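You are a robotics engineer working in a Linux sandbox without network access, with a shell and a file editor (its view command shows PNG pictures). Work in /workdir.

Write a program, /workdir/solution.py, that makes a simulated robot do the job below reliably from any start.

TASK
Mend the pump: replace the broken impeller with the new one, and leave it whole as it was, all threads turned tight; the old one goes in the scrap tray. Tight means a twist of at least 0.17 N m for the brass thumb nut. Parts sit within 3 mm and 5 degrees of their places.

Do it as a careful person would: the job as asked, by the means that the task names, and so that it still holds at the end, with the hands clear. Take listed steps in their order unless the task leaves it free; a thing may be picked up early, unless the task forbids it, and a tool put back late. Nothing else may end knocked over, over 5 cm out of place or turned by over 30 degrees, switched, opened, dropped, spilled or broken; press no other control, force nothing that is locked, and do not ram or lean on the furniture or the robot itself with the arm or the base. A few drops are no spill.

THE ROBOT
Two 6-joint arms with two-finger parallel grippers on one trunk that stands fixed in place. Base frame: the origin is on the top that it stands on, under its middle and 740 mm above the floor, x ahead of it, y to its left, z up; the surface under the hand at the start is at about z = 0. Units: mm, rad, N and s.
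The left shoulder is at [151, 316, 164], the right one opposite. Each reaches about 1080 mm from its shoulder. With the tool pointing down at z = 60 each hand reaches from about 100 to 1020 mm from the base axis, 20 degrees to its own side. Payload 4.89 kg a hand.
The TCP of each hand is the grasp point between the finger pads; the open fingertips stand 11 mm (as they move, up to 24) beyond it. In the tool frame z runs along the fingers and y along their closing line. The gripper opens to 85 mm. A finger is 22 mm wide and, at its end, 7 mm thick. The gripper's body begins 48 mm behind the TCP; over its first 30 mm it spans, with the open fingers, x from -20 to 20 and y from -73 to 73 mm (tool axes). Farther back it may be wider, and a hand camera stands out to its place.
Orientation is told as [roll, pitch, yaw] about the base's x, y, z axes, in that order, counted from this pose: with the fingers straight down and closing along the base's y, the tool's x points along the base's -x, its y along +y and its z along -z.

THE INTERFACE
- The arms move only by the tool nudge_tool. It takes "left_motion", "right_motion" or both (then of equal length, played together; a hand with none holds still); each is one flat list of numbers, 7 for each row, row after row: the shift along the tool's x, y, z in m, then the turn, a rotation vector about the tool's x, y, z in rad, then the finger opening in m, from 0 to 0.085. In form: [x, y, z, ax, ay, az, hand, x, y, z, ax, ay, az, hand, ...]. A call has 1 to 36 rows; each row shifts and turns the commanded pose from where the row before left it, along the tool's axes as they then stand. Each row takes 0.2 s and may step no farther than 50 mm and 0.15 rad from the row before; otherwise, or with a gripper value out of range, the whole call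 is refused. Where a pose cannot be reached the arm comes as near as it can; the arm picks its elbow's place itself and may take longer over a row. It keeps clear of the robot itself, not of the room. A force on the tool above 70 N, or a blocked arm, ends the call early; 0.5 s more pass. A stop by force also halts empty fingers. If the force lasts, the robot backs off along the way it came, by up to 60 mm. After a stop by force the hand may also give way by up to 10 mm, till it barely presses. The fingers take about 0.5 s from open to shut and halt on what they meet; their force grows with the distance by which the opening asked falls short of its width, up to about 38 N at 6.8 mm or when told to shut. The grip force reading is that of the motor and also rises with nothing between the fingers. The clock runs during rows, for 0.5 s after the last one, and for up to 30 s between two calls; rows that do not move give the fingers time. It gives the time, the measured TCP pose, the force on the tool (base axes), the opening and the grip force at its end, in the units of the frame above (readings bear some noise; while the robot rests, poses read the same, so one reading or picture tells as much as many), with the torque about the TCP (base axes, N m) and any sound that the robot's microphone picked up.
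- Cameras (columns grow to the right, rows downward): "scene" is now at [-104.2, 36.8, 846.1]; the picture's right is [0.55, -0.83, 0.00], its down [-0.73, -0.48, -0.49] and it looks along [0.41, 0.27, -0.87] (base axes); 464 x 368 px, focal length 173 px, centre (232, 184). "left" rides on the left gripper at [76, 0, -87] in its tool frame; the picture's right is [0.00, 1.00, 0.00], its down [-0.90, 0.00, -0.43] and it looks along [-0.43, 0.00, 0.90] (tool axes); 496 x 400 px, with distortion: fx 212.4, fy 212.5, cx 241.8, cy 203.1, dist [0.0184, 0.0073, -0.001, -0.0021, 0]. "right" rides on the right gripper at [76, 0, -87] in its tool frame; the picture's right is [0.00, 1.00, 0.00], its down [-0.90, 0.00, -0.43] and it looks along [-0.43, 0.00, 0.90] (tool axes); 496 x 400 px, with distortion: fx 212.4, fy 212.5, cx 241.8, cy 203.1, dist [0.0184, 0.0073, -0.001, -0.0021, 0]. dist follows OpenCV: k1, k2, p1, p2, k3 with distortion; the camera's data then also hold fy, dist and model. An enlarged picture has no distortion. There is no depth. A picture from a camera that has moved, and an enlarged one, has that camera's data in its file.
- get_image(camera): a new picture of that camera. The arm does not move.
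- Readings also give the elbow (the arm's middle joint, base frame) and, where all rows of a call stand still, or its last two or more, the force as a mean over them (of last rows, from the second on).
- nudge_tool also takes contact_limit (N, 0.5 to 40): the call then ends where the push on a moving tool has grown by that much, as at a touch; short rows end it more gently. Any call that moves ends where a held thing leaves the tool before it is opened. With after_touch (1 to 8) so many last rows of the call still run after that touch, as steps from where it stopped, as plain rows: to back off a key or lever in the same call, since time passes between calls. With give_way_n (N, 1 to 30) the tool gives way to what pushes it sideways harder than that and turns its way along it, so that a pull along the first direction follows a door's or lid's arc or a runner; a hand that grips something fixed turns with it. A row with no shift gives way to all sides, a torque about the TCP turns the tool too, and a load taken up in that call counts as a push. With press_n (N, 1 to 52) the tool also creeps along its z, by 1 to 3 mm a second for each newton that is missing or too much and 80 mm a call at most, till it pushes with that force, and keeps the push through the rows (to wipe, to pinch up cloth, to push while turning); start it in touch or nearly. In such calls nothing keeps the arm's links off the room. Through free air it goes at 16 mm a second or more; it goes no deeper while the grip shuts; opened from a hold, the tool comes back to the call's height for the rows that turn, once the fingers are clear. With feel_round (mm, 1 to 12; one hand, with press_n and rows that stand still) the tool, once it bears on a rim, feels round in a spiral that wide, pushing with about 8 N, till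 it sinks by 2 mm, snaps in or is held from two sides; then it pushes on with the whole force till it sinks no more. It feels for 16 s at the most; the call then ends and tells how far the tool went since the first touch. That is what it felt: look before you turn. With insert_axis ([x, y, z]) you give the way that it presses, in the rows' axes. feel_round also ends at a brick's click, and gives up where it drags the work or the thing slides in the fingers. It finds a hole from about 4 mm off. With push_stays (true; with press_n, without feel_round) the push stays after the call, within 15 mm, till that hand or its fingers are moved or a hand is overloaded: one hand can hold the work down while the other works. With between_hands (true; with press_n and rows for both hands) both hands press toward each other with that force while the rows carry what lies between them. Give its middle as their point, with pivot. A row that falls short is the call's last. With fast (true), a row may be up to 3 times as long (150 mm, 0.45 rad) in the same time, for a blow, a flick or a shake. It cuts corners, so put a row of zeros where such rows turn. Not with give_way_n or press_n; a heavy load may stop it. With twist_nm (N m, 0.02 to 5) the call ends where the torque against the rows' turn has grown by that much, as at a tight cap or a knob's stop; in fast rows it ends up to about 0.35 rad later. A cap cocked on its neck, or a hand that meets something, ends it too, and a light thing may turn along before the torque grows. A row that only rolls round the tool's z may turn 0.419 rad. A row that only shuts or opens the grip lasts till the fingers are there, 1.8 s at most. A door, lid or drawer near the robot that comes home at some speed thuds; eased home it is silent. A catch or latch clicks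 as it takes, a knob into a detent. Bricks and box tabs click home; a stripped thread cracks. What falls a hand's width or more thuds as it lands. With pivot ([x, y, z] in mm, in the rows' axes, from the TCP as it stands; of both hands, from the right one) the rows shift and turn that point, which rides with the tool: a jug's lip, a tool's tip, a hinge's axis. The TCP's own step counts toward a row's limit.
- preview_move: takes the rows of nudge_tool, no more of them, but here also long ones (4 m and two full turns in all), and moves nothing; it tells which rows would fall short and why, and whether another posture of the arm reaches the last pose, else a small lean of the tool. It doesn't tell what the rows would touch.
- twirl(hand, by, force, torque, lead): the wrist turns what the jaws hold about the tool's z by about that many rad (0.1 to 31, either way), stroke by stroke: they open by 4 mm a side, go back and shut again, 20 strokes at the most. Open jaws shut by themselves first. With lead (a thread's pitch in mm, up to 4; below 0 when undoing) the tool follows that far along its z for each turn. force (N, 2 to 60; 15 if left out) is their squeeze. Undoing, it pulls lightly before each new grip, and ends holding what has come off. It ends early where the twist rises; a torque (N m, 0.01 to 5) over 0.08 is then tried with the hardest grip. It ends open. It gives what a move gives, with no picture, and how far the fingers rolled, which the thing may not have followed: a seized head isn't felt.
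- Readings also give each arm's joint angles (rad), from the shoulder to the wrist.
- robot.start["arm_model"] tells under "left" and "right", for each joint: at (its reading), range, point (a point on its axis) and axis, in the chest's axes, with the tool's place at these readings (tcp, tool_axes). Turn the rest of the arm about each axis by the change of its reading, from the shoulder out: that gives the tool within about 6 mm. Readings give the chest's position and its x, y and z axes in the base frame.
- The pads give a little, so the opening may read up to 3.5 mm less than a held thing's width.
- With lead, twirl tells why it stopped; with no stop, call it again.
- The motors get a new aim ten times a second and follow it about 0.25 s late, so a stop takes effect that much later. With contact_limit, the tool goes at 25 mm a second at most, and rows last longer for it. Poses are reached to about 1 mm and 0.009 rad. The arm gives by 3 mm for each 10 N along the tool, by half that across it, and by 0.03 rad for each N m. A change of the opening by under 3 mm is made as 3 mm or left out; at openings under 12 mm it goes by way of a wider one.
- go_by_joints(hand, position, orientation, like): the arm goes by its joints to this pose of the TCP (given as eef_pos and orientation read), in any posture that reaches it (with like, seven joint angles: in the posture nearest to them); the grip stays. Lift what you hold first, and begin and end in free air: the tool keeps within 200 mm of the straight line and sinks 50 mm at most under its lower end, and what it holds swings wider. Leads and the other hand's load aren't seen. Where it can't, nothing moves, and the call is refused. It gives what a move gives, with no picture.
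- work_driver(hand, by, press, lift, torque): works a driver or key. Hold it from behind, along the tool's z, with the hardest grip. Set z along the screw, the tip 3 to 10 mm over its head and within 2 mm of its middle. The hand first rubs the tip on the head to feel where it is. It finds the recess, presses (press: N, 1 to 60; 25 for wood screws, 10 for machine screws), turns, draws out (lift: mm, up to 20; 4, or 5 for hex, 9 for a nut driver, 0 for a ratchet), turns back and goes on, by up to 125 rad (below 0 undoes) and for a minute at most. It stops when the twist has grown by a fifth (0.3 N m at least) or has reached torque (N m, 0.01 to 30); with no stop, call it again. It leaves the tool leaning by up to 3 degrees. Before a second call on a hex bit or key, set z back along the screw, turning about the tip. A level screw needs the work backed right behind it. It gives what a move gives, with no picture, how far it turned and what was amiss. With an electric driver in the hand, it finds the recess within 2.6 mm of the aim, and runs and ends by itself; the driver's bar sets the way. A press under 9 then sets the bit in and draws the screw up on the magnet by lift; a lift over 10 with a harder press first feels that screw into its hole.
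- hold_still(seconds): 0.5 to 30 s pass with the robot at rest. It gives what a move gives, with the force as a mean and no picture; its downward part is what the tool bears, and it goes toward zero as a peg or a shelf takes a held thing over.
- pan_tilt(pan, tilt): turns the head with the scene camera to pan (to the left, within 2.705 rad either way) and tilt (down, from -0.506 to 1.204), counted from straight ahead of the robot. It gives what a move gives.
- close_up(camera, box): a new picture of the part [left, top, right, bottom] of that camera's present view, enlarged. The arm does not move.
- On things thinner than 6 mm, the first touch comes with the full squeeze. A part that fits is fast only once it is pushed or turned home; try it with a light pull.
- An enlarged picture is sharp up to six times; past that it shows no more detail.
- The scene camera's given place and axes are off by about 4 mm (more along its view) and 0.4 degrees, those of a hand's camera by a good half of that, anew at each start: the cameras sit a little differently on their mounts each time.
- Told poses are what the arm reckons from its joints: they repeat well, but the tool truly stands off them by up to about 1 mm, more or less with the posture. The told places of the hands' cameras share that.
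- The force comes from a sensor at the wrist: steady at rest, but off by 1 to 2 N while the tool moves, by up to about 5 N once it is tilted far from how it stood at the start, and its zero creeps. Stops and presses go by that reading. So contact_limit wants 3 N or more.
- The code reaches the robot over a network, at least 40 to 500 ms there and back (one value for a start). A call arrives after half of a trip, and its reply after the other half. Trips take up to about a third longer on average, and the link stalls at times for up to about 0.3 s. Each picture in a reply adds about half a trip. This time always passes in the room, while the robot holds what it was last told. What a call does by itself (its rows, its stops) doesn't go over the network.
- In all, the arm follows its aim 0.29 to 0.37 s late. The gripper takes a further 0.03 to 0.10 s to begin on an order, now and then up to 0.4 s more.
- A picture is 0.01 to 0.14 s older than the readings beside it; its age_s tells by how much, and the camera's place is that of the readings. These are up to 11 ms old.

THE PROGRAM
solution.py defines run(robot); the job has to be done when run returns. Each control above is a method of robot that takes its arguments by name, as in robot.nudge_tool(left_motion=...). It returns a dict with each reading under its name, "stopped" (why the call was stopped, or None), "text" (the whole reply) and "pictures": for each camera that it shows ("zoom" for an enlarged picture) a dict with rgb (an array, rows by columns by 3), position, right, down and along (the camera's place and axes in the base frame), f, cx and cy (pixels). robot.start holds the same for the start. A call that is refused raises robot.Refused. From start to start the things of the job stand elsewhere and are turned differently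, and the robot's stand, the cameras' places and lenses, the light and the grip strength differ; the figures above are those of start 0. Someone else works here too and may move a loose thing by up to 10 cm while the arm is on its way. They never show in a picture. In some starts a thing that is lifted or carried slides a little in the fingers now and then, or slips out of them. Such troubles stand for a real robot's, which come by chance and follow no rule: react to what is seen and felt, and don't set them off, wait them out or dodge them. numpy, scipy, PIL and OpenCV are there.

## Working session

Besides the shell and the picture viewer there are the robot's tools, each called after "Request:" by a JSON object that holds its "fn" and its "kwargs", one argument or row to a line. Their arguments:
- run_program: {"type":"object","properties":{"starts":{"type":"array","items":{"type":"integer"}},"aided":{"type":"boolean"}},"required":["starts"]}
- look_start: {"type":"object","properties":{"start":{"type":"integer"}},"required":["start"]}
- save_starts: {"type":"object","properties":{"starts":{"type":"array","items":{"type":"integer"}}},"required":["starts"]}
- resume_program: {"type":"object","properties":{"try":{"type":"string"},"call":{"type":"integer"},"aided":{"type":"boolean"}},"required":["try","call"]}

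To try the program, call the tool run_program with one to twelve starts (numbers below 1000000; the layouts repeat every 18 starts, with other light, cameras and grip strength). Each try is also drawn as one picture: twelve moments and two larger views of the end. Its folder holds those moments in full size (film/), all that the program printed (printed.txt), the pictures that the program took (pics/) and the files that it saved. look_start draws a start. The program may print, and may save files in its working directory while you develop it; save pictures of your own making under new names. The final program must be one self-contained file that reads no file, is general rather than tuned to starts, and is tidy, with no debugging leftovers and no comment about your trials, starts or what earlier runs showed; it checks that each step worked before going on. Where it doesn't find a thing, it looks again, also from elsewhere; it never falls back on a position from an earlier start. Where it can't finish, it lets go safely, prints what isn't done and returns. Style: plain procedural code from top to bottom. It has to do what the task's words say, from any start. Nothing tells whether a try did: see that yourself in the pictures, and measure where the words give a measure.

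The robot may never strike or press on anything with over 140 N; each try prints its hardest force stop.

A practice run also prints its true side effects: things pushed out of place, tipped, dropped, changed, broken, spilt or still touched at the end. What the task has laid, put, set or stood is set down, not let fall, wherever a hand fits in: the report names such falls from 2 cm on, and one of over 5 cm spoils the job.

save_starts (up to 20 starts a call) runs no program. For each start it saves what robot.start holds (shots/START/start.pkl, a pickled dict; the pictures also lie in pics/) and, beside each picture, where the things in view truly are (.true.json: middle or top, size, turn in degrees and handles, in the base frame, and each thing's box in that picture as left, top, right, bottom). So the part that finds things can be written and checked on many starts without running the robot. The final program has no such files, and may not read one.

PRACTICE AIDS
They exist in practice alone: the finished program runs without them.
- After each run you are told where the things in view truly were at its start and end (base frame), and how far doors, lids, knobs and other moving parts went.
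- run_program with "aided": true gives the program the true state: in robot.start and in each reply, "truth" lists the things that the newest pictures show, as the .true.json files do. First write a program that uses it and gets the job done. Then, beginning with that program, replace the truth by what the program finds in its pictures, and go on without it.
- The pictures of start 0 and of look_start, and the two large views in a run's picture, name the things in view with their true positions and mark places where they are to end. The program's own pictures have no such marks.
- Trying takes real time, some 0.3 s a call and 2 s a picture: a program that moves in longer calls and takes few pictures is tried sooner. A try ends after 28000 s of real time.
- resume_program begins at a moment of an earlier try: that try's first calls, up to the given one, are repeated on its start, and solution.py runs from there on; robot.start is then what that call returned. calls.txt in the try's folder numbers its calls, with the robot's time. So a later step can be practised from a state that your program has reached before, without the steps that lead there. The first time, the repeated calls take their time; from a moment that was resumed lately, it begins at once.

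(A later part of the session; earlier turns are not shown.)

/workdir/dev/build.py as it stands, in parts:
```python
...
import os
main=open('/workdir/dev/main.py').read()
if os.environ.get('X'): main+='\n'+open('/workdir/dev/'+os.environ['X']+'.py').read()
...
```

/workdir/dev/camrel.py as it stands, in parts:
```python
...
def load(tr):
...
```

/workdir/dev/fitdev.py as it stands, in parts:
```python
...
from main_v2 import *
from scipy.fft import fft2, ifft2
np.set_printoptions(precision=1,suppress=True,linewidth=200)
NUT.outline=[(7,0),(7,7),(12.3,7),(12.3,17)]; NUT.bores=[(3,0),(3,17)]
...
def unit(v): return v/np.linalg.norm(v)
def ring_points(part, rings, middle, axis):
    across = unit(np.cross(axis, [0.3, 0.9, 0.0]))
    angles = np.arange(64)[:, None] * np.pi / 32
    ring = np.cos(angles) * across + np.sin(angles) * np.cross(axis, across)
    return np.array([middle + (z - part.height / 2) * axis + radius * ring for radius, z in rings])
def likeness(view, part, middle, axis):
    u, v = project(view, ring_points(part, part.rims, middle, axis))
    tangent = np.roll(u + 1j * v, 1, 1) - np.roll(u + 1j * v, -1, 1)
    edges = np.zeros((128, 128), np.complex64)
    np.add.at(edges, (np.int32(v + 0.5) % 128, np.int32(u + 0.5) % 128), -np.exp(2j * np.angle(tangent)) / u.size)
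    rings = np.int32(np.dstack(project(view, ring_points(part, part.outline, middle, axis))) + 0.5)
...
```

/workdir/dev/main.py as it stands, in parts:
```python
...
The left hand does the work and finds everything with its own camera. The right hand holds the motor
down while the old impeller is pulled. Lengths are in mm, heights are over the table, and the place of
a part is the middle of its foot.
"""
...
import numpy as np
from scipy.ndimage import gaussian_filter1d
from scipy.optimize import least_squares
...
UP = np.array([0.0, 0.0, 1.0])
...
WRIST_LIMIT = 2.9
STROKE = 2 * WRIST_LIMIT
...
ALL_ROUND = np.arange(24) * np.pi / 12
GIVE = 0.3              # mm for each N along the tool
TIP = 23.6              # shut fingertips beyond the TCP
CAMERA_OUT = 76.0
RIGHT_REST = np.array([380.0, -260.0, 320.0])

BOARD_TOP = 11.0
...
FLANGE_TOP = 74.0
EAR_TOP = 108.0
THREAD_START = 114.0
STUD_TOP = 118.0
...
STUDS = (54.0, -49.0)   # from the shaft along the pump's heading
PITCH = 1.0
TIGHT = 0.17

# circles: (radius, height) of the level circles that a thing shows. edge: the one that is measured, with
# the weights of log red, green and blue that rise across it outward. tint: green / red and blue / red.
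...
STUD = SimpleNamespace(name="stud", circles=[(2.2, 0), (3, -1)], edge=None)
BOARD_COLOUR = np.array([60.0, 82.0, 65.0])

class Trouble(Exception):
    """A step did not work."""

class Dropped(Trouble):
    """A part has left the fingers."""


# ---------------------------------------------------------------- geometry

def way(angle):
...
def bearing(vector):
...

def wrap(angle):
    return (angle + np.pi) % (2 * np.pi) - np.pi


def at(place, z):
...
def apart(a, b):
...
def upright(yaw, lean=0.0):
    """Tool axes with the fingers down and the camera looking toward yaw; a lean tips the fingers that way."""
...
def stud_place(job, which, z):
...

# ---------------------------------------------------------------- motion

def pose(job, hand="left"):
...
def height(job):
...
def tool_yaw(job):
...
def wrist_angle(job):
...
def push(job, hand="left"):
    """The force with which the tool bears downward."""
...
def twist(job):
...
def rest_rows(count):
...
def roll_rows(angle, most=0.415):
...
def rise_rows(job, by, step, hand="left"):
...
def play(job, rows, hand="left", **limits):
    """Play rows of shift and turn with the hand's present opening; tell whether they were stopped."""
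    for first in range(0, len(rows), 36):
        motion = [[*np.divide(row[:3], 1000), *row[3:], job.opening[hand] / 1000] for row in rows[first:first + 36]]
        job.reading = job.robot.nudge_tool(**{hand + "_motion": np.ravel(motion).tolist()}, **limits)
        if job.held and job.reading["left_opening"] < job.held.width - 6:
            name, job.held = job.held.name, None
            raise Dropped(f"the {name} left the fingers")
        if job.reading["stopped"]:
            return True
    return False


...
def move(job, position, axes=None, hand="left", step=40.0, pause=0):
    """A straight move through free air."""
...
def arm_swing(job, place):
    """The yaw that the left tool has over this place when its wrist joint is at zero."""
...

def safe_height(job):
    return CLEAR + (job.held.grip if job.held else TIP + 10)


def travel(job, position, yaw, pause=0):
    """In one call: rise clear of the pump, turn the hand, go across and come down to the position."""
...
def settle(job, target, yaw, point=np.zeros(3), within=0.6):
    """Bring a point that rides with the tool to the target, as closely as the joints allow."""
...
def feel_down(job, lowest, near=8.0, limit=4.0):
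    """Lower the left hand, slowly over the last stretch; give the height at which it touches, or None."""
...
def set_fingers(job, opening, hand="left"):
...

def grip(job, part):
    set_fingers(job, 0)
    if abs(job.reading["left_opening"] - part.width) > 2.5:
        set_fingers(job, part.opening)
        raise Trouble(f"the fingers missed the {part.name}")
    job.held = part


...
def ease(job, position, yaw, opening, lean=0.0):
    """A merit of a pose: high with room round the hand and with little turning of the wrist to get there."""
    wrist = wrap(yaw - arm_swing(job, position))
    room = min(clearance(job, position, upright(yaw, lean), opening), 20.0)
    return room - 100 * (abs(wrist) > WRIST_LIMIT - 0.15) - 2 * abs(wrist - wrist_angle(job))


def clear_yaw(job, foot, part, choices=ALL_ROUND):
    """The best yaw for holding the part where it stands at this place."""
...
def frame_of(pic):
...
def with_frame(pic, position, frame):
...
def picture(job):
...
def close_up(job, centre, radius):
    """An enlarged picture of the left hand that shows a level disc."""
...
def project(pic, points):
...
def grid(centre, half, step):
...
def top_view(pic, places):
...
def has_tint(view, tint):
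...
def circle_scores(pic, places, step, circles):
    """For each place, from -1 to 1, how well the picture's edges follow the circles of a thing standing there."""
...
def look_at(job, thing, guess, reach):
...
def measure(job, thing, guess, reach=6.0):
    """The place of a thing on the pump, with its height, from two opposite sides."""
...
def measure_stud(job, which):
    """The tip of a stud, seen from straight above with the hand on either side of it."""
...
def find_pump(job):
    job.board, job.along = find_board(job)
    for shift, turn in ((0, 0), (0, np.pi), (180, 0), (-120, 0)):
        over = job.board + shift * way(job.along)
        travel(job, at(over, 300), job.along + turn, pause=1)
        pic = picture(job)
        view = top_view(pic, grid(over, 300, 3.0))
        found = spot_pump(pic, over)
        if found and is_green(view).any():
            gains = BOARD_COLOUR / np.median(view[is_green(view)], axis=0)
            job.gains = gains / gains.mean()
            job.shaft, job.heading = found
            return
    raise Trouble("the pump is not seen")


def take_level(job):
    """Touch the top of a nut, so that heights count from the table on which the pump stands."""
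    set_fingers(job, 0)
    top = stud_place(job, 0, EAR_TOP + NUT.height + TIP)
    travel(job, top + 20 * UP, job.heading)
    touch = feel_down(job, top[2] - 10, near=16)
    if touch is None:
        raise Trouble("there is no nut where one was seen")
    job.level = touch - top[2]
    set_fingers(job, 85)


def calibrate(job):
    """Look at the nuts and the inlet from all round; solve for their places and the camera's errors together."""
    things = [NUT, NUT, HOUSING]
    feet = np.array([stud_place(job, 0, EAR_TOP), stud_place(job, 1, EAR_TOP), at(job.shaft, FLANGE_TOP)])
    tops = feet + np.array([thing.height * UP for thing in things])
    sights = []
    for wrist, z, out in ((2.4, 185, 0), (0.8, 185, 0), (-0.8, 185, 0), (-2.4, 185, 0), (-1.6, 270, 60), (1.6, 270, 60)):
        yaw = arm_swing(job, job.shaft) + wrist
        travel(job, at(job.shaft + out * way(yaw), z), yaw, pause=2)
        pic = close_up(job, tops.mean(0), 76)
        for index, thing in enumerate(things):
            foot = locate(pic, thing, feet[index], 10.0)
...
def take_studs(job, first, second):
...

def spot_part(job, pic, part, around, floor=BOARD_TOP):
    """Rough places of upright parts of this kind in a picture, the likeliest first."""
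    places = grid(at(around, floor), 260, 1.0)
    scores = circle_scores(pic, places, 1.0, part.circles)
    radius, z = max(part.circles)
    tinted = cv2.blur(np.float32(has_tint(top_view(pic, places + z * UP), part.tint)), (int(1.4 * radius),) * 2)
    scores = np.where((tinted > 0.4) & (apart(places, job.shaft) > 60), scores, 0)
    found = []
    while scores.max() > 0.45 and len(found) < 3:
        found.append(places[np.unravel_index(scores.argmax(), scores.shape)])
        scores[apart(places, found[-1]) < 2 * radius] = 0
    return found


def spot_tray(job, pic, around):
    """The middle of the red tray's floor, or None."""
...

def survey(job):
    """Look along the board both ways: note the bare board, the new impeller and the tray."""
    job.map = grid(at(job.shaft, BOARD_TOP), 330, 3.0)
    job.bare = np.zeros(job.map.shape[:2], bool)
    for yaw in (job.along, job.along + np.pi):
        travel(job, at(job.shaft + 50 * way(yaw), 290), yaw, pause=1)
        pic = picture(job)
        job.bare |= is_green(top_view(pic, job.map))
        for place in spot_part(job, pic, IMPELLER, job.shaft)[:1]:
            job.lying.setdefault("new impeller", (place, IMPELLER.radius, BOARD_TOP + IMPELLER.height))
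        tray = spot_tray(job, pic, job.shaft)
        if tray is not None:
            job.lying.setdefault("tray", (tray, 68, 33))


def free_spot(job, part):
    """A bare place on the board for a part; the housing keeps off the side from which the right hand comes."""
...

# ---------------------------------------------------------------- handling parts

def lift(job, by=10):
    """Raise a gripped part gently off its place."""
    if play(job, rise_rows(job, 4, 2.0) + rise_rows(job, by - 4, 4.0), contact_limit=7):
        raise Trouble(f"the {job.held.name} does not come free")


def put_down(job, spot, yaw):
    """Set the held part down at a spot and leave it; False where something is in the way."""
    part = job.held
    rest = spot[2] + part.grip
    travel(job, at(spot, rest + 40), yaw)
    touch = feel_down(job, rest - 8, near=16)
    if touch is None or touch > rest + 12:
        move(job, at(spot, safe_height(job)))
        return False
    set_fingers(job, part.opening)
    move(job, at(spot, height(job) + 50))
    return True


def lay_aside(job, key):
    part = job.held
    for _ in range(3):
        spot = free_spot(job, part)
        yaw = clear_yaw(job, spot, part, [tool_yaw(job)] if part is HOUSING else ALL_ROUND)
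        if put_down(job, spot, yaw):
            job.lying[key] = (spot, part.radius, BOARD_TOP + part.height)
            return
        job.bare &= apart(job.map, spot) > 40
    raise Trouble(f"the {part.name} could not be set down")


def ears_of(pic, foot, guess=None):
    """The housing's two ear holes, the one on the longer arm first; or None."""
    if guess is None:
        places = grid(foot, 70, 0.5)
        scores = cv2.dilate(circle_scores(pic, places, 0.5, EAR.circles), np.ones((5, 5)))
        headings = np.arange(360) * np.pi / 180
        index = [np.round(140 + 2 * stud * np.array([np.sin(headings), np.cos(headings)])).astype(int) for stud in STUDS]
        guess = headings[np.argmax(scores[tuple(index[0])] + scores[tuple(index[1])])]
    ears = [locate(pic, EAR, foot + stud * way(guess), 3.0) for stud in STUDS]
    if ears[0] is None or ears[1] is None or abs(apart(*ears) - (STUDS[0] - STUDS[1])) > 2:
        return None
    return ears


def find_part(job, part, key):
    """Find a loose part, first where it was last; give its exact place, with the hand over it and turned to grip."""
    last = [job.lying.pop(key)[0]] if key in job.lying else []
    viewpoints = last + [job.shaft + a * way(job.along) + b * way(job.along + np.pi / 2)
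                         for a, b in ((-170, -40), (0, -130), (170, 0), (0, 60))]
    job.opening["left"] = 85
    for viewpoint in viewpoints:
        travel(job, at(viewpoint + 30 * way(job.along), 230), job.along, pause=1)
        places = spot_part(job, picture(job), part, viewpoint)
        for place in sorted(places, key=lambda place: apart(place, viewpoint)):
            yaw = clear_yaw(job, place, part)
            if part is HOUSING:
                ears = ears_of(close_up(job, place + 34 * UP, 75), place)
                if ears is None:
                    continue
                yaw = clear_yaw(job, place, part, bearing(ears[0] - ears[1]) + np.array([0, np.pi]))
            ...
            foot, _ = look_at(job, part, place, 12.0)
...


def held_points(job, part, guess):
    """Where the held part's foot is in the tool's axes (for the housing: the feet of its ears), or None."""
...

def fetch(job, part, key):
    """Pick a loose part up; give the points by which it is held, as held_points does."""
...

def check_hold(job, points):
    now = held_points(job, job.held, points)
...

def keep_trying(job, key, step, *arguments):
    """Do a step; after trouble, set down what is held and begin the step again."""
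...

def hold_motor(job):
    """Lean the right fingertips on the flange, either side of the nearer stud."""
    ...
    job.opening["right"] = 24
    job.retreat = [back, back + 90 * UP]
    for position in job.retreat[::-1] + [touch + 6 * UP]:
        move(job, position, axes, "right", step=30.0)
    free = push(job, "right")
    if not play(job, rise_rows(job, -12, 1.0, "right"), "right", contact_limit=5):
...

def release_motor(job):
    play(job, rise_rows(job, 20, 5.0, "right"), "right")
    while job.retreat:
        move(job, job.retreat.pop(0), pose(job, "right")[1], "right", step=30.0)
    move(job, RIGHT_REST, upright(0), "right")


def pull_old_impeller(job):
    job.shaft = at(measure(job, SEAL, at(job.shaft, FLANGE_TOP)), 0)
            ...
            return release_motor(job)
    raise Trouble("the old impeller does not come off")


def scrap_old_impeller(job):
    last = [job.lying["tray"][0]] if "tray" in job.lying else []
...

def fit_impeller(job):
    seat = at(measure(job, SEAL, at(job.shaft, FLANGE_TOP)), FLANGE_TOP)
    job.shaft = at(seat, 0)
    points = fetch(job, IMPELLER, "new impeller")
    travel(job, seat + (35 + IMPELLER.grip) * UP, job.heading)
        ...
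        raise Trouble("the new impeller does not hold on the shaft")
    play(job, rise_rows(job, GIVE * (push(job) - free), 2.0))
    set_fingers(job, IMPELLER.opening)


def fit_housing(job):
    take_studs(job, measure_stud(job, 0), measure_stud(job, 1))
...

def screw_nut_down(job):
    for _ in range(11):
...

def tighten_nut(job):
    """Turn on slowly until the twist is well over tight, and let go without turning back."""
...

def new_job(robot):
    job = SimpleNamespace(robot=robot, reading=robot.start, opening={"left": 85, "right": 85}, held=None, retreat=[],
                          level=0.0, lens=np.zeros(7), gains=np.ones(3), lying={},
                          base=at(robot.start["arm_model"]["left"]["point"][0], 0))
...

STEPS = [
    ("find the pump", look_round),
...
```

View /workdir/start0/pics/000_scene.png

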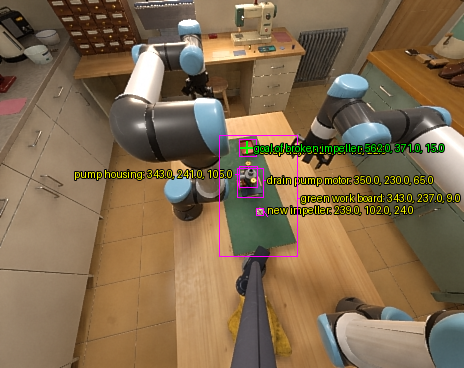

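```bash
cd /workdir; cat > /tmp/edit1.py <<'E'
s=open('dev/main.py').read()
def rep(a,b,n=1):
    global s
    assert s.count(a)==n,(s.count(a),a)
    s=s.replace(a,b)
def block(start,end,new):
    global s
    i=s.index(start); j=s.index(end,i) if end else len(s)
    s=s[:i]+new+s[j:]

rep('''down while the old impeller is pulled. Lengths are in mm, heights are over the table, and the place of
a part is the middle of its foot.''','''down while the old impeller is pulled. A part that slips or is moved is looked for, stood up on the board
and taken from there. Lengths are in mm, heights are over the table, and the place of a part is the middle
of its foot.''')
rep('from scipy.ndimage import','from scipy.fft import fft2, ifft2\nfrom scipy.ndimage import')
rep('''TIP = 23.6              # shut fingertips beyond the TCP
''','''TIP = 23.6              # shut fingertips beyond the TCP
HALF_FINGER = 11.0
LEANS = np.radians(np.arange(-60, 31, 10))
''')
block('# circles: (radius, height)','BOARD_COLOUR','''# circles: (radius, height) of the level circles that a thing shows when it stands. edge: the one that is
# measured, with the weights of log red, green and blue that rise across it outward. rims and outline: the
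# circles and the shape that it shows from any side. tint: green / red and blue / red. grip: height of the
# TCP over the foot. opening and width: of the fingers before and in the grip. holds: (height, width,
# greatest tilt) of the places at which it can be gripped when it has fallen.
NUT = SimpleNamespace(
    name="nut", circles=[(12, 17), (3, 17)], edge=(3.0, 17, (1, 1, -0.5)), tint=(0.79, 0.33),
    rims=[(3, 0), (7, 0), (12.3, 7), (12.3, 17), (3, 17)], outline=[(7, 0), (7, 7), (12.3, 7), (12.3, 17)],
    radius=12.5, height=17, grip=29.5, opening=38, width=24.5, holds=[(12, 24.5, np.pi)])
HOUSING = SimpleNamespace(
    name="housing", circles=[(10.6, 61), (13.5, 61), (30, 36)], edge=(10.6, 61, (0.5, 0.5, 0.5)), tint=(1.0, 1.0),
    rims=[(26.5, 0), (30, 0), (30, 36), (13.5, 61), (10.6, 61)], outline=[(30, 0), (30, 36), (13.5, 37), (13.5, 61)],
    radius=62, height=61, grip=64.0, opening=46, width=28.3, holds=[(49, 28.3, 1.75), (5, 60, np.pi)])
IMPELLER = SimpleNamespace(
    name="new impeller", circles=[(19, 3), (6.5, 26)], edge=(19.0, 3, (-1.5, 0, 0)), tint=(0.95, 0.78),
    rims=[(3.5, 0), (19, 0), (19, 3), (6.7, 25.5)], outline=[(19, 0), (19, 3), (13, 14), (6.7, 15), (6.7, 25.5)],
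    radius=19, height=26, grip=42.0, opening=30, width=13.7, holds=[(23, 13.7, 0.95), (2, 38, np.pi)])
OLD_IMPELLER = SimpleNamespace(**{**vars(IMPELLER), "name": "old impeller", "tint": (0.7, 0.42)})
NUTS = [SimpleNamespace(**{**vars(NUT), "name": name}) for name in ("first nut", "second nut")]
EAR = SimpleNamespace(name="ear", circles=[(3.3, 34), (9, 34)], edge=(3.3, 34, (0.5, 0.5, 0.5)))
SEAL = SimpleNamespace(name="seal", circles=[(22, 3), (24.7, 3)], edge=(24.7, 0.6, (-1, 1, 0)))
STUD = SimpleNamespace(name="stud", circles=[(2.2, 0), (3, -1)], edge=None)
COLLAR_UP = [(7, 17)]   # the circle that only an upturned nut shows
''')
rep('''class Dropped(Trouble):
    """A part has left the fingers."""


''','')
rep('''def wrap(angle):''','''def unit(vector):
    return vector / np.linalg.norm(vector)


def wrap(angle):''')
rep('''# ---------------------------------------------------------------- motion
''','''def ring_points(part, rings, middle, axis):
    """Points on circles of a part that lies with this middle and this axis."""
    across = unit(np.cross(axis, [0.3, 0.9, 0.0]))
    angles = np.arange(64)[:, None] * np.pi / 32
    ring = np.cos(angles) * across + np.sin(angles) * np.cross(axis, across)
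    return np.array([middle + (z - part.height / 2) * axis + radius * ring for radius, z in rings])


# ---------------------------------------------------------------- motion
''')
rep('''        if job.held and job.reading["left_opening"] < job.held.width - 6:
            name, job.held = job.held.name, None
            raise Dropped(f"the {name} left the fingers")
''','''        if job.held and job.reading["left_opening"] < 8:
            job.astray, job.held = job.held, None
            raise Trouble(f"the {job.astray.name} left the fingers")
''')
rep('''def grip(job, part):
    set_fingers(job, 0)
    if abs(job.reading["left_opening"] - part.width) > 2.5:
        set_fingers(job, part.opening)
''','''def grip(job, part, width=None):
    opening = job.opening["left"]
    set_fingers(job, 0)
    if abs(job.reading["left_opening"] - (width or part.width)) > 2.5:
        set_fingers(job, opening)
''')
rep('''    return room - 100 * (abs(wrist) > WRIST_LIMIT - 0.15) - 2 * abs(wrist - wrist_angle(job))
''','''    awkward = abs(wrist) > WRIST_LIMIT - 0.15 - 0.6 * abs(lean) or not in_reach(job, position)
    return room - 100 * awkward - 2 * abs(wrist - wrist_angle(job))
''')
rep('''def safe_height(job):''','''def in_reach(job, place):
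    return 220 < apart(place, job.base) < 850


def safe_height(job):''')
rep('''            gains = BOARD_COLOUR / np.median''','''            gains = job.gains * BOARD_COLOUR / np.median''')
rep('job.level = touch - top[2]','job.level += touch - top[2]')
rep('''    things = [NUT, NUT, HOUSING]
''','''    job.lens = np.zeros(7)
    things = [NUT, NUT, HOUSING]
''')
rep('''def spot_part(job, pic, part, around, floor=BOARD_TOP):
    """Rough places of upright parts of this kind in a picture, the likeliest first."""
    places = grid(at(around, floor), 260, 1.0)''','''def spot_part(job, pic, part, around):
    """Rough places of parts of this kind that stand on the board, the likeliest first."""
    places = grid(at(around, BOARD_TOP), 260, 1.0)''')
rep('''        for place in spot_part(job, pic, IMPELLER, job.shaft)[:1]:
            job.lying.setdefault("new impeller", (place, IMPELLER.radius, BOARD_TOP + IMPELLER.height))
''','''        for place in spot_part(job, pic, IMPELLER, job.shaft)[:1]:
            note_place(job, IMPELLER, place)
''')
rep('''def survey(job):''','''def note_place(job, part, foot):
    job.lying[part.name] = (foot, part.radius, foot[2] + part.height)


def survey(job):''')

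block('# ---------------------------------------------------------------- handling parts','def ears_of','''# ---------------------------------------------------------------- handling parts

def lift(job, by=10):
    """Raise a gripped part gently off its place; where it is caught, put it back and let go."""
    part, start = job.held, height(job)
    if play(job, rise_rows(job, 4, 2.0) + rise_rows(job, by - 4, 4.0), contact_limit=7):
        play(job, rise_rows(job, start - height(job), 2.0), contact_limit=14)
        set_fingers(job, min(job.reading["left_opening"] + 14, 85))
        raise Trouble(f"the {part.name} does not come free")


def put_down(job, spot, yaw, slack=12):
    """Set the held part down at a spot and leave it; False where it meets something too soon."""
    part = job.held
    rest = spot[2] + part.grip
    travel(job, at(spot, rest + 40), yaw)
    touch = feel_down(job, rest - 8, near=16)
    if touch is None or touch > rest + slack:
        move(job, at(spot, safe_height(job)))
        return False
    set_fingers(job, part.opening)
    note_place(job, part, spot)
    move(job, at(spot, height(job) + 50))
    return True


def lay_aside(job):
    part = job.held
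    for slack in (12, 12, 40):
        spot = free_spot(job, part)
        if put_down(job, spot, clear_yaw(job, spot, part, [tool_yaw(job)] if part is HOUSING else ALL_ROUND), slack):
            return
        job.bare &= apart(job.map, spot) > 40
    raise Trouble(f"the {part.name} could not be set down")


''')
block('def find_part','def held_points','''def is_other_part(job, part, middle):
    """Whether something else is known to be where the middle of this part seems to be."""
    feet = [foot for name, (foot, _, _) in job.lying.items() if name != "tray"]
    feet += [stud_place(job, which, EAR_TOP) for which, nut in enumerate(NUTS) if nut is not part and nut.name not in job.lying]
    return any(np.linalg.norm(middle - foot - 10 * UP) < 16 for foot in feet)


def find_part(job, part, last):
    """Find a part that stands at or near its last place; give its foot and ears, with the hand over it and turned to grip."""
    job.opening["left"] = 85
    for yaw in (job.along, job.along + np.pi / 2):
        travel(job, at(last + 30 * way(yaw), 230), yaw, pause=1)
        places = [place for place in spot_part(job, picture(job), part, last) if not is_other_part(job, part, place + 10 * UP)]
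        for place in sorted(places, key=lambda place: apart(place, last)):
            ears, yaws = None, ALL_ROUND
            if part is HOUSING:
                ears = ears_of(close_up(job, place + 34 * UP, 75), place)
                if ears is None:
                    continue
                yaws = bearing(ears[0] - ears[1]) + np.array([0, np.pi])
            travel(job, place + (part.grip + 55) * UP, clear_yaw(job, place, part, yaws), pause=2)
            foot, pic = look_at(job, part, place, 12.0)
            if foot is not None and not (part in NUTS and circle_scores(pic, grid(foot, 10, 0.4), 0.4, COLLAR_UP).max() > 0.45):
                return foot, ears
    raise Trouble(f"the {part.name} does not stand where it was")


''')
block('def fetch','def check_hold','''def fetch(job, part):
    """Pick a part up from the board; give the points by which it is held, as held_points does."""
    job.astray = part
    if part.name not in job.lying:
        raise Trouble(f"the {part.name} has not been seen")
    foot, ears = find_part(job, part, job.lying.pop(part.name)[0])
    yaw = tool_yaw(job)
    job.opening["left"] = part.opening
    move(job, foot + (part.grip + 30) * UP, pause=1)
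    if play(job, rise_rows(job, -28, 4.0), contact_limit=5):
        raise Trouble(f"something is in the way of the grip on the {part.name}")
    settle(job, foot + part.grip * UP, yaw)
    grip(job, part)
    position, axes = pose(job)
    points = np.array([foot] if ears is None else [foot + stud * way(bearing(ears[0] - ears[1])) for stud in STUDS])
    points = (points - position) @ axes
    points[:, 1] -= ((foot - position) @ axes)[1]
    if part is HOUSING or part in NUTS:
        points = held_points(job, part, points)
    if points is None:
        set_fingers(job, part.opening)
        raise Trouble(f"the {part.name} does not sit right in the fingers")
    lift(job)
    job.astray = None
    return points


''')
block('def keep_trying','def hold_motor','''# ---------------------------------------------------------------- parts that have gone astray

def blob_scores(pic, places, part, step):
    """For each place, from 0 to 1, how well it has the part's tint and stands out from what is round it."""
    view = top_view(pic, places)
    core = np.log(cv2.blur(view, (5, 5)) + 20)
    shifts = [np.int32((part.radius / step + 4) * way(angle)[:2]) for angle in ALL_ROUND[::3]]
    contrast = np.sort([np.linalg.norm(core - np.roll(core, shift, (0, 1)), axis=2) for shift in shifts], axis=0)[1]
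    return cv2.blur(np.float32(has_tint(view, part.tint)), (7, 7)) * np.minimum(contrast / 0.25, 1)


def likely_middles(job, pics, part, around):
    """Where the part may be, on the table or on the pump, by pictures from several sides; the likeliest first."""
    size = max(part.rims)[0]
    places = np.array([grid(at(around, z), 280, size / 5) for z in np.arange(part.height / 2 + 9, 165, size)])
    scores = np.mean([[blob_scores(pic, level, part, size / 5) for level in places] for pic in pics], axis=0)
    scores[1:] *= 0.9 * (apart(places[1:], job.shaft) < 70 + size)
    scores *= (apart(places, around) < 250) & (apart(places, job.base) > 200) & (apart(places, np.zeros(3)) > 70)
    found = []
    while scores.max() > 0.3 and len(found) < 3:
        middle = places[np.unravel_index(scores.argmax(), scores.shape)]
        scores[np.linalg.norm(places - middle, axis=-1) < 2.5 * size] = 0
        if not is_other_part(job, part, middle):
            found.append(middle)
    return found


def views_of(job, part, middle):
    """Enlarged pictures of a place: from above, and aslant from two sides that the pump does not hide."""
    z = max(180, middle[2] + 110)
    slant = 0.7 * (z + 87 - middle[2])
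    inward = bearing(job.shaft - middle)
    pics = []
    for out, wish in ((slant, inward - 0.9), (0, inward), (slant, inward + 0.9)):
        places = {yaw: at(middle + (CAMERA_OUT - out) * way(yaw), z) for yaw in ALL_ROUND}
        yaw = max(places, key=lambda yaw: ease(job, places[yaw], yaw, 85) - 8 * abs(wrap(yaw - wish)))
        travel(job, places[yaw], yaw, pause=2)
        pics.append(close_up(job, middle, 3 * max(part.rims)[0]))
    return pics


def sketch(view, part, middle, axis):
    """The edges and the patch of tint that the part would show in a view of 128 by 128 pixels."""
    u, v = project(view, ring_points(part, part.rims, middle, axis))
    tangents = np.roll(u + 1j * v, 1, 1) - np.roll(u + 1j * v, -1, 1)
    edges = np.zeros((128, 128), np.complex64)
    np.add.at(edges, (np.int32(v + 0.5), np.int32(u + 0.5)), -np.exp(2j * np.angle(tangents)) / u.size)
    rings = np.int32(np.dstack(project(view, ring_points(part, part.outline, middle, axis))) + 0.5)
    body = np.zeros((128, 128), np.float32)
    for pair in zip(rings, rings[1:]):
        cv2.fillConvexPoly(body, cv2.convexHull(np.vstack(pair)), 1)
    halo = cv2.dilate(body, np.ones((11, 11))) - body
    return edges, (body / body.sum() - halo / halo.sum()) / 2


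def fit_pose(pics, part, guess):
    """Try the part in all directions and at all places near the guess; give the best score, middle and axis."""
    step = max(part.rims)[0] / 22
    middles = guess + 1.5 * step * np.mgrid[-18:19, -18:19, -18:19].reshape(3, -1).T
    views = []
    for pic in pics:
        along = unit(guess - pic["position"])
        right = unit(np.cross(pic["down"], along))
        view = with_frame({"f": np.linalg.norm(guess - pic["position"]) / step, "cx": 64, "cy": 64},
                          pic["position"], np.column_stack([right, np.cross(along, right), along]))
        colours = top_view(pic, guess + grid(np.zeros(3), 64 * step, step)[:128, :128] @ frame_of(view).T)
        gy, gx = np.gradient(np.log(colours + 20), axis=(0, 1))
        edges = ((gx + 1j * gy) ** 2).sum(2) / ((gx * gx + gy * gy).sum(2) + 0.04 ** 2)
        u, v = np.int32(np.round(project(view, middles)) - 64) % 128
        views.append((view, fft2(np.complex64([edges, has_tint(colours, part.tint)])), v * 128 + u))
    best = (0.0, guess, UP)
    for z, angle in zip(np.linspace(-1, 1, 1500), np.pi * (3 - np.sqrt(5)) * np.arange(1500)):
        axis = np.sqrt(1 - z * z) * way(angle) + z * UP
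        scores = np.mean([ifft2((spectra * fft2(sketch(view, part, guess, axis)).conj()).sum(0)).real.ravel()[shifts]
                          for view, spectra, shifts in views], axis=0)
        if scores.max() > best[0]:
            best = (scores.max(), middles[scores.argmax()], axis)
    return best


def search(job, part):
    """Look for a part round the hand, then ever farther round the pump; give its middle and its axis."""
    viewpoints = [pose(job)[0], job.shaft] + [job.shaft + radius * way(job.along + angle)
                                              for radius, angles in ((250, ALL_ROUND[::4]), (520, ALL_ROUND[::2])) for angle in angles]
    move(job, at(viewpoints[0], max(height(job), 200)))
    job.opening["left"] = 85
    seen = []
    for around in viewpoints:
        if around[0] < 170 or not in_reach(job, around):
            continue
        pics = []
        for wrist in np.array([-0.5, 0.5]) * np.pi * (-1 if wrist_angle(job) > 0 else 1):
            travel(job, at(around, 270), arm_swing(job, around) + wrist, pause=1)
            pics.append(picture(job))
        for guess in likely_middles(job, pics, part, around):
            if any(np.linalg.norm(guess - other) < 8 for other in seen):
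                continue
            seen.append(guess)
            score, middle, axis = fit_pose(views_of(job, part, guess), part, guess)
            if score > 0.53 and not is_other_part(job, part, middle):
                return middle, axis
    raise Trouble(f"the {part.name} is nowhere to be seen")


def plan_grip(job, part, middle, axis):
    """The best grip on a part that lies anyhow, with the lean of the tool that then brings it nearest to upright."""
    z, width = next((z, width) for z, width, tilt in part.holds if axis[2] >= np.cos(tilt))
    point = middle + (z - part.height / 2) * axis
    spare = point[2] - ring_points(part, part.outline, middle, axis)[..., 2].min() - 1.5
    plans = []
    for yaw in ALL_ROUND + bearing(axis):
        askew, tilt = abs(axis @ way(yaw + np.pi / 2)), np.arctan2(axis @ way(yaw), axis[2])
        for lean in LEANS if askew < 0.2 else []:
            axes, cos, sin = upright(yaw, lean), np.cos(lean), abs(np.sin(lean))
            depth = min(5.0, spare / (cos + sin))
            side = max(0.0, depth * cos + HALF_FINGER * sin - spare) / max(sin, 0.1)
            position = point - axes @ [-np.sign(axes[2, 0]) * side, 0, TIP - depth]
            after = np.clip(lean + tilt, LEANS[0], LEANS[-1])
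            left = abs(lean + tilt - after)
            merit = ease(job, position, yaw, width + 20, lean) - 20 * left - 8 * abs(lean + tilt) - 10 * askew
            plans.append(SimpleNamespace(merit=merit, position=position, yaw=yaw, lean=lean, after=after, left=left, width=width))
    return max(plans, key=lambda plan: plan.merit)


def lean_over(job, position, yaw, lean):
    """Go high over a position, lean the tool there and come down to it."""
    over = at(position, max(position[2], 230))
    travel(job, over, yaw)
    move(job, over, upright(yaw, lean))
    move(job, position, upright(yaw, lean), step=30.0, pause=1)


def stand_up(job, part, middle, axis):
    """Pick a part up as it lies, turn it as far toward upright as the hand can, and set it on the board."""
    plan = plan_grip(job, part, middle, axis)
    job.opening["left"] = plan.width + 20
    lean_over(job, plan.position + 35 * UP, plan.yaw, plan.lean)
    if play(job, rise_rows(job, plan.position[2] - height(job), 3.0), contact_limit=4) and height(job) > plan.position[2] + 4:
        move(job, plan.position + 50 * UP, pose(job)[1])
        raise Trouble(f"something is in the way of the grip on the {part.name}")
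    grip(job, part, plan.width)
    position, axes = pose(job)
    inside = (middle - position) @ axes
    lift(job, 50)
    spot = free_spot(job, part)
    over = {yaw: spot + (part.radius + 20) * UP - upright(yaw, plan.after) @ inside for yaw in ALL_ROUND}
    yaw = max(over, key=lambda yaw: ease(job, over[yaw] - part.radius * UP, yaw, plan.width + 20, plan.after))
    lean_over(job, over[yaw], yaw, plan.after)
    if feel_down(job, height(job) - part.radius - 20, near=part.radius + 10) is None:
        raise Trouble(f"the {part.name} does not meet the board")
    set_fingers(job, plan.width + 20)
    move(job, pose(job)[0] + 60 * UP, pose(job)[1], step=20.0)
    if plan.left < 0.3:
        note_place(job, part, spot)


def recover(job):
    """Bring the part that has gone astray back to stand on the board."""
    part = job.astray
    for _ in range(4):
        if part.name in job.lying:
            job.astray = None
            return
        middle, axis = search(job, part)
        studs = [which for which in (0, 1) if apart(middle, stud_place(job, which, 0)) < 4 and middle[2] > EAR_TOP]
        if part in NUTS and studs and axis[2] > 0.95:
            unscrew_nut(job, part, studs[0])
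            lay_aside(job)
        else:
            stand_up(job, part, middle, axis)
    if part.name not in job.lying:
        raise Trouble(f"the {part.name} does not stay upright")


# ---------------------------------------------------------------- taking the pump apart

def unscrew_nut(job, nut, which):
    foot = measure(job, nut, stud_place(job, which, EAR_TOP))
    job.opening["left"] = nut.opening
    travel(job, foot + (nut.grip + 25) * UP, arm_swing(job, foot) - WRIST_LIMIT)
    settle(job, foot + nut.grip * UP, tool_yaw(job))
    free, still = push(job), twist(job)
    risen = foot[2]
    for _ in range(14):
        grip(job, nut)
        play(job, roll_rows(-STROKE) + rest_rows(2))
        if abs(twist(job) - still) < 0.1:
            risen += PITCH * STROKE / (2 * np.pi)
        if risen > THREAD_START - 0.5:
            play(job, rise_rows(job, 4, 2.0) + rest_rows(3))
            if push(job) - free > -2.5:
                return lift(job)
            play(job, rise_rows(job, -4, 2.0))
        job.held, job.opening["left"] = None, nut.opening - 2
        play(job, rest_rows(2) + rise_rows(job, min(risen, THREAD_START) + nut.grip - height(job), 2.0) + roll_rows(STROKE))
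    raise Trouble(f"the {nut.name} does not come off")


def take_nut_off(job, which):
    if NUTS[which].name not in job.lying:
        unscrew_nut(job, NUTS[which], which)
        lay_aside(job)


def take_housing_off(job):
    if HOUSING.name in job.lying:
        return
    foot = measure(job, HOUSING, at(job.shaft, FLANGE_TOP))
    job.opening["left"] = HOUSING.opening
    travel(job, foot + (HOUSING.grip + 30) * UP, job.heading)
    settle(job, foot + HOUSING.grip * UP, job.heading)
    grip(job, HOUSING)
    lift(job, STUD_TOP + 4 - FLANGE_TOP)
    lay_aside(job)


''')
rep('''    job.retreat = [back, back + 90 * UP]
    for position in job.retreat[::-1] + [touch + 6 * UP]:
        move(job, position, axes, "right", step=30.0)
''','''    job.retreat = [(RIGHT_REST, upright(0))]
    for position in (back + 90 * UP, back, touch + 6 * UP):
        move(job, position, axes, "right", step=30.0)
        job.retreat.append((position, axes))
''')
block('def release_motor','def pull_old_impeller','''def release_motor(job):
    while job.retreat:
        move(job, *job.retreat[-1], "right", step=30.0)
        job.retreat.pop()


''')
rep('''    raise Trouble("the old impeller does not come off")
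''','''    play(job, rise_rows(job, GIVE * (push(job) - free), 2.0))
    set_fingers(job, OLD_IMPELLER.opening)
    raise Trouble("the old impeller does not come off")
''')
block('def scrap_old_impeller','def fit_impeller','''def see_tray(job, around):
    travel(job, at(around + 50 * way(job.along), 220), job.along, pause=1)
    tray = spot_tray(job, picture(job), around)
    if tray is not None:
        job.lying["tray"] = (tray, 68, 33)
    return tray


def scrap_old_impeller(job):
    if job.lying.get(OLD_IMPELLER.name):
        fetch(job, OLD_IMPELLER)
    else:
        pull_old_impeller(job)
    last = [job.lying["tray"][0]] if "tray" in job.lying else []
    for around in last * 2 + [job.shaft + a * way(job.along) for a in (220, 100, -200)]:
        tray = see_tray(job, around)
        if tray is not None and put_down(job, tray, clear_yaw(job, tray, OLD_IMPELLER)):
            now = see_tray(job, tray)
            if now is None or apart(now, tray) > 20:
                raise Trouble("the old impeller is not in the tray")
            return
    raise Trouble("the scrap tray is not found")


# ---------------------------------------------------------------- putting it together

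''')
rep('points = fetch(job, IMPELLER, "new impeller")','points = fetch(job, IMPELLER)')
block('def fit_housing','def screw_nut_down','''def slide_on(job, tip, yaw, points, seat):
    """Lower the held part over the tip of a stud, or of both, until its foot bears at the height of the seat."""
    middle = points.mean(0)
    for _ in range(3):
        settle(job, tip + 4 * UP, yaw, middle, within=0.35)
        check_hold(job, points)
        over = height(job)
        touch = feel_down(job, seat + middle[2] - 8, near=60, limit=5)
        if touch is not None and touch - middle[2] < seat + 1.7:
            return
        play(job, rise_rows(job, over - height(job), 2.0))
    raise Trouble(f"the {job.held.name} does not go down over the thread")


def fit_housing(job):
    take_studs(job, measure_stud(job, 0), measure_stud(job, 1))
    points = fetch(job, HOUSING)
    yaw = job.heading - bearing(upright(0) @ (points[0] - points[1]))
    travel(job, at(job.shaft, safe_height(job)), yaw)
    slide_on(job, (stud_place(job, 0, STUD_TOP) + stud_place(job, 1, STUD_TOP)) / 2, yaw, points, FLANGE_TOP)
    set_fingers(job, HOUSING.opening)


''')
block('def screw_nut_down','def tighten_nut','''def screw_nut_down(job, nut):
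    for _ in range(12):
        if play(job, rise_rows(job, -PITCH, 1.0) + roll_rows(STROKE) + rest_rows(1), twist_nm=0.12):
            return
        job.held, job.opening["left"] = None, nut.opening - 2
        play(job, rest_rows(2) + roll_rows(-STROKE))
        grip(job, nut)
    set_fingers(job, nut.opening)
    raise Trouble(f"the {nut.name} does not take the thread")


''')
block('def tighten_nut','def new_job','''def tighten_nut(job, nut):
    """Turn on slowly until the twist is well over tight, and let go without turning back."""
    set_fingers(job, nut.opening - 2)
    play(job, roll_rows(wrist_angle(job) - 2.0))
    settle(job, at(pose(job)[0], EAR_TOP + nut.grip), tool_yaw(job))
    still = twist(job)
    grip(job, nut)
    firm = 0
    for _ in range(45):
        play(job, roll_rows(0.08, 0.04) + rest_rows(2))
        firm += twist(job) - still > TIGHT + 0.02
        if twist(job) - still > 1.5 * TIGHT or firm > 3:
            return set_fingers(job, nut.opening)
    set_fingers(job, nut.opening)
    raise Trouble(f"the {nut.name} does not get tight")


def fit_nut(job, which):
    nut = NUTS[which]
    tip = measure_stud(job, which)
    points = fetch(job, nut)
    travel(job, at(tip, safe_height(job)), arm_swing(job, tip) + WRIST_LIMIT)
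    slide_on(job, tip, tool_yaw(job), points, THREAD_START)
    job.astray = nut
    screw_nut_down(job, nut)
    tighten_nut(job, nut)
    if abs(measure(job, nut, stud_place(job, which, EAR_TOP))[2] - EAR_TOP) > 1.2:
        raise Trouble(f"the {nut.name} is not down on the housing")
    job.astray = None


# ---------------------------------------------------------------- the job

''')
rep('''held=None, retreat=[],
                          level=0.0,''','''held=None, astray=None,
                          retreat=[], level=0.0,''')
block('STEPS = [',None,'''def empty_hands(job):
    release_motor(job)
    if job.held:
        lay_aside(job)


def keep_trying(job, step):
    """Do a step; after trouble, bring the part in hand or astray back to the board and begin the step again."""
    for tries_left in range(7, -1, -1):
        try:
            empty_hands(job)
            if job.astray:
                recover(job)
            return step(job)
        except Trouble as trouble:
            if not tries_left:
                raise
            print(f"Trying again: {trouble}.")


STEPS = [
    ("find the pump", look_round),
    ("take the first nut off", lambda job: take_nut_off(job, 0)),
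    ("take the second nut off", lambda job: take_nut_off(job, 1)),
    ("take the housing off", take_housing_off),
    ("put the old impeller in the tray", scrap_old_impeller),
    ("press the new impeller on", fit_impeller),
    ("put the housing back", fit_housing),
    ("screw the first nut tight", lambda job: fit_nut(job, 0)),
    ("screw the second nut tight", lambda job: fit_nut(job, 1)),
]


def run(robot):
    job = new_job(robot)
    for index, (_, step) in enumerate(STEPS):
        try:
            keep_trying(job, step)
        except (Trouble, robot.Refused) as trouble:
            print(f"Stopped: {trouble}. Not done: {', '.join(name for name, _ in STEPS[index:])}.")
            break
    else:
        print("The pump is mended.")
    try:
        empty_hands(job)
        travel(job, at(pose(job)[0], 300), tool_yaw(job))
    except (Trouble, robot.Refused) as trouble:
        print(f"The hands are not clear: {trouble}.")
''')
rep('if job.lying.get(OLD_IMPELLER.name):','if OLD_IMPELLER.name in job.lying:')
rep('''    for _ in range(4):
        if part.name in job.lying:
            job.astray = None
            return
        middle, axis = search(job, part)''','''    rounds = 0
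    while part.name not in job.lying:
        rounds += 1
        if rounds > 4:
            raise Trouble(f"the {part.name} does not stay upright")
        middle, axis = search(job, part)''')
rep('''    if part.name not in job.lying:
        raise Trouble(f"the {part.name} does not stay upright")


''','''    job.astray = None


''')
open('dev/main.py','w').write(s)
E
python3 /tmp/edit1.py && python3 -c "
import sys; sys.path.insert(0,'dev'); import main" && wc -l dev/main.py; python3 -m pyflakes dev/main.py 2>&1 | head
cat > dev/canddev.py <<'E'
import sys,pickle,glob,time
sys.path.insert(0,'dev')
from main import *
np.set_printoptions(precision=0,suppress=True,linewidth=200)
P={p.name:p for p in (NUT,HOUSING,IMPELLER,OLD_IMPELLER)}
N={"nut": "brass thumb nut", "housing": "pump housing", "old impeller": "broken impeller"}
for f in sorted(glob.glob('runs/021_start*/drops.pkl')):
    D=pickle.load(open(f,'rb'))
    for i,d in enumerate(D):
        if d['tag']=='over' and i+1<len(D) and D[i+1]['tag']=='zoom':
            t=D[i+1]['true']; c=np.array(t['centre']); part=P[d['part']]
            job=SimpleNamespace(shaft=d['shaft'],heading=d['heading'],base=np.array([60,420,0.]),lying={n.name:(np.zeros(3),0,0) for n in NUTS})
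            pic=d['pic']; around=pic['position']+76*way(np.pi/4)
            t0=time.time(); L=likely_middles(job,[pic],part,around)
            ray=unit(c-pic['position'])
            print(f[5:17],d['part'],c,t['tilt'],'dist %.0f'%apart(c,around),[int(np.linalg.norm(np.cross(m-c,ray))) for m in L],'%.1fs'%(time.time()-t0))
E
python3 dev/canddev.py | grep -v "122\.\]"
```

```text
1191 dev/main.py
python3.13: No module named pyflakes
021_start0/d new impeller [242. 100.  24.] 0 dist 76 [3, 150, 126] 0.1s
021_start0/d nut [318.  74.  20.] 0 dist 8 [2, 176, 243] 0.3s
021_start0/d housing [407. 410.  42.] 0 dist 16 [6, 161, 112] 0.0s
021_start1/d new impeller [675. 120.  13.] 0 dist 430 [175, 209, 190] 0.1s
021_start1/d nut [390. 150.  24.] 90 dist 115 [86, 83, 72] 0.3s
021_start1/d nut [188.  83.  20.] 180 dist 73 [0, 216, 290] 0.3s
021_start1/d housing [406. 410.  42.] 0 dist 14 [7, 155, 117] 0.0s
021_start1/d old impeller [580. 366.  27.] 115 dist 20 [206, 211, 210] 0.1s
021_start10/ new impeller [266. 114.  24.] 0 dist 105 [2, 121, 168] 0.1s
021_start10/ housing [416. 421.  42.] 0 dist 27 [6, 161, 120] 0.0s
021_start17/ new impeller [204. 218.  24.] 0 dist 34 [4, 172, 144] 0.1s
021_start17/ nut [264. 155.  20.] 0 dist 75 [0, 196, 122] 0.3s
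021_start17/ housing [360. 418.  42.] 0 dist 25 [12, 128, 81] 0.0s
021_start2/d new impeller [224. 167.  24.] 0 dist 43 [188, 2, 159] 0.1s
021_start2/d housing [339. 362.  36.] 132 dist 80 [17, 123, 87] 0.0s
021_start3/d new impeller [221. 203.  24.] 0 dist 80 [2, 228, 194] 0.1s
021_start4/d new impeller [220. 212.  24.] 0 dist 3 [2, 192, 144] 0.1s
021_start4/d nut [248. 127.  20.] 0 dist 1 [2, 242, 226] 0.2s
021_start4/d housing [339. 244. 138.] 20 dist 64 [45, 43, 19] 0.0s
021_start5/d new impeller [281. 121.  24.] 0 dist 108 [4, 231, 104] 0.1s
021_start5/d housing [406. 409.  42.] 0 dist 15 [18, 154, 112] 0.0s
021_start6/d new impeller [412. 127.  24.] 0 dist 2 [2, 135, 156] 0.1s
021_start7/d new impeller [252. 107.  24.] 0 dist 107 [2, 213, 136] 0.1s
021_start7/d housing [346. 238. 109.] 4 dist 103 [32, 57, 4] 0.0s
021_start8/d new impeller [241. 113.  24.] 0 dist 100 [3, 136, 182] 0.1s
021_start8/d housing [385. 352.  47.] 19 dist 53 [25, 103, 29] 0.0s
021_start9/d new impeller [278. 100.  24.] 0 dist 112 [3, 282, 197] 0.1s
021_start9/d housing [407. 482.  42.] 0 dist 17 [15, 157, 101] 0.0s
```

```bash
cd /workdir; cat > dev/canddev2.py <<'E'
import sys,pickle,glob,time
sys.path.insert(0,'dev')
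from main import *
P={p.name:p for p in (NUT,HOUSING,IMPELLER,OLD_IMPELLER)}
tiles=[]
for f in sorted(glob.glob('runs/021_start*/drops.pkl')):
    D=pickle.load(open(f,'rb'))
    for i,d in enumerate(D):
        if d['tag']=='over' and i+1<len(D) and D[i+1]['tag']=='zoom':
            t=D[i+1]['true']; c=np.array(t['centre']); part=P[d['part']]
            if tuple(c) not in ((390,150,24),(580,366,27),(339,244,138),(224,167,24),(318,74,20),(385,352,47)): continue
            pic=d['pic']; around=pic['position']+76*way(np.pi/4); size=max(part.rims)[0]
            pl=grid(at(around,c[2]),280,size/5); v=top_view(pic,pl); s=blob_scores(pic,pl,part,size/5)
            k=np.unravel_index(apart(pl,c).argmin(),s.shape); print(d['part'],c,s[k[0]-2:k[0]+3,k[1]-2:k[1]+3].max().round(2),s.max().round(2), v[k])
            r=lambda a: cv2.resize(np.uint8(np.clip(a,0,255)),(300,300),interpolation=cv2.INTER_NEAREST)
            tiles.append(np.hstack([r(v*1.3),r(np.dstack([has_tint(v,part.tint)*90,s*255,s*255]))]))
cv2.imwrite('/tmp/m.png',np.vstack([np.hstack(tiles[i:i+2]) for i in (0,2,4)])[...,::-1])
E
python3 dev/canddev2.py
```

```text
nut [318.  74.  20.] 1.0 1.0 [160.93779 137.48221  61.12422]
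nut [390. 150.  24.] 0.86 1.0 [134.53984  108.46878   41.027897]
old impeller [580. 366.  27.] 0.86 1.0 [71.36166  47.832905 27.543919]
new impeller [224. 167.  24.] 1.0 1.0 [178.97028 180.0629  157.28412]
housing [339. 244. 138.] 0.92 1.0 [55.844566 51.30534  45.011433]
housing [385. 352.  47.] 1.0 1.0 [63.970306 66.04697  63.138023]
```

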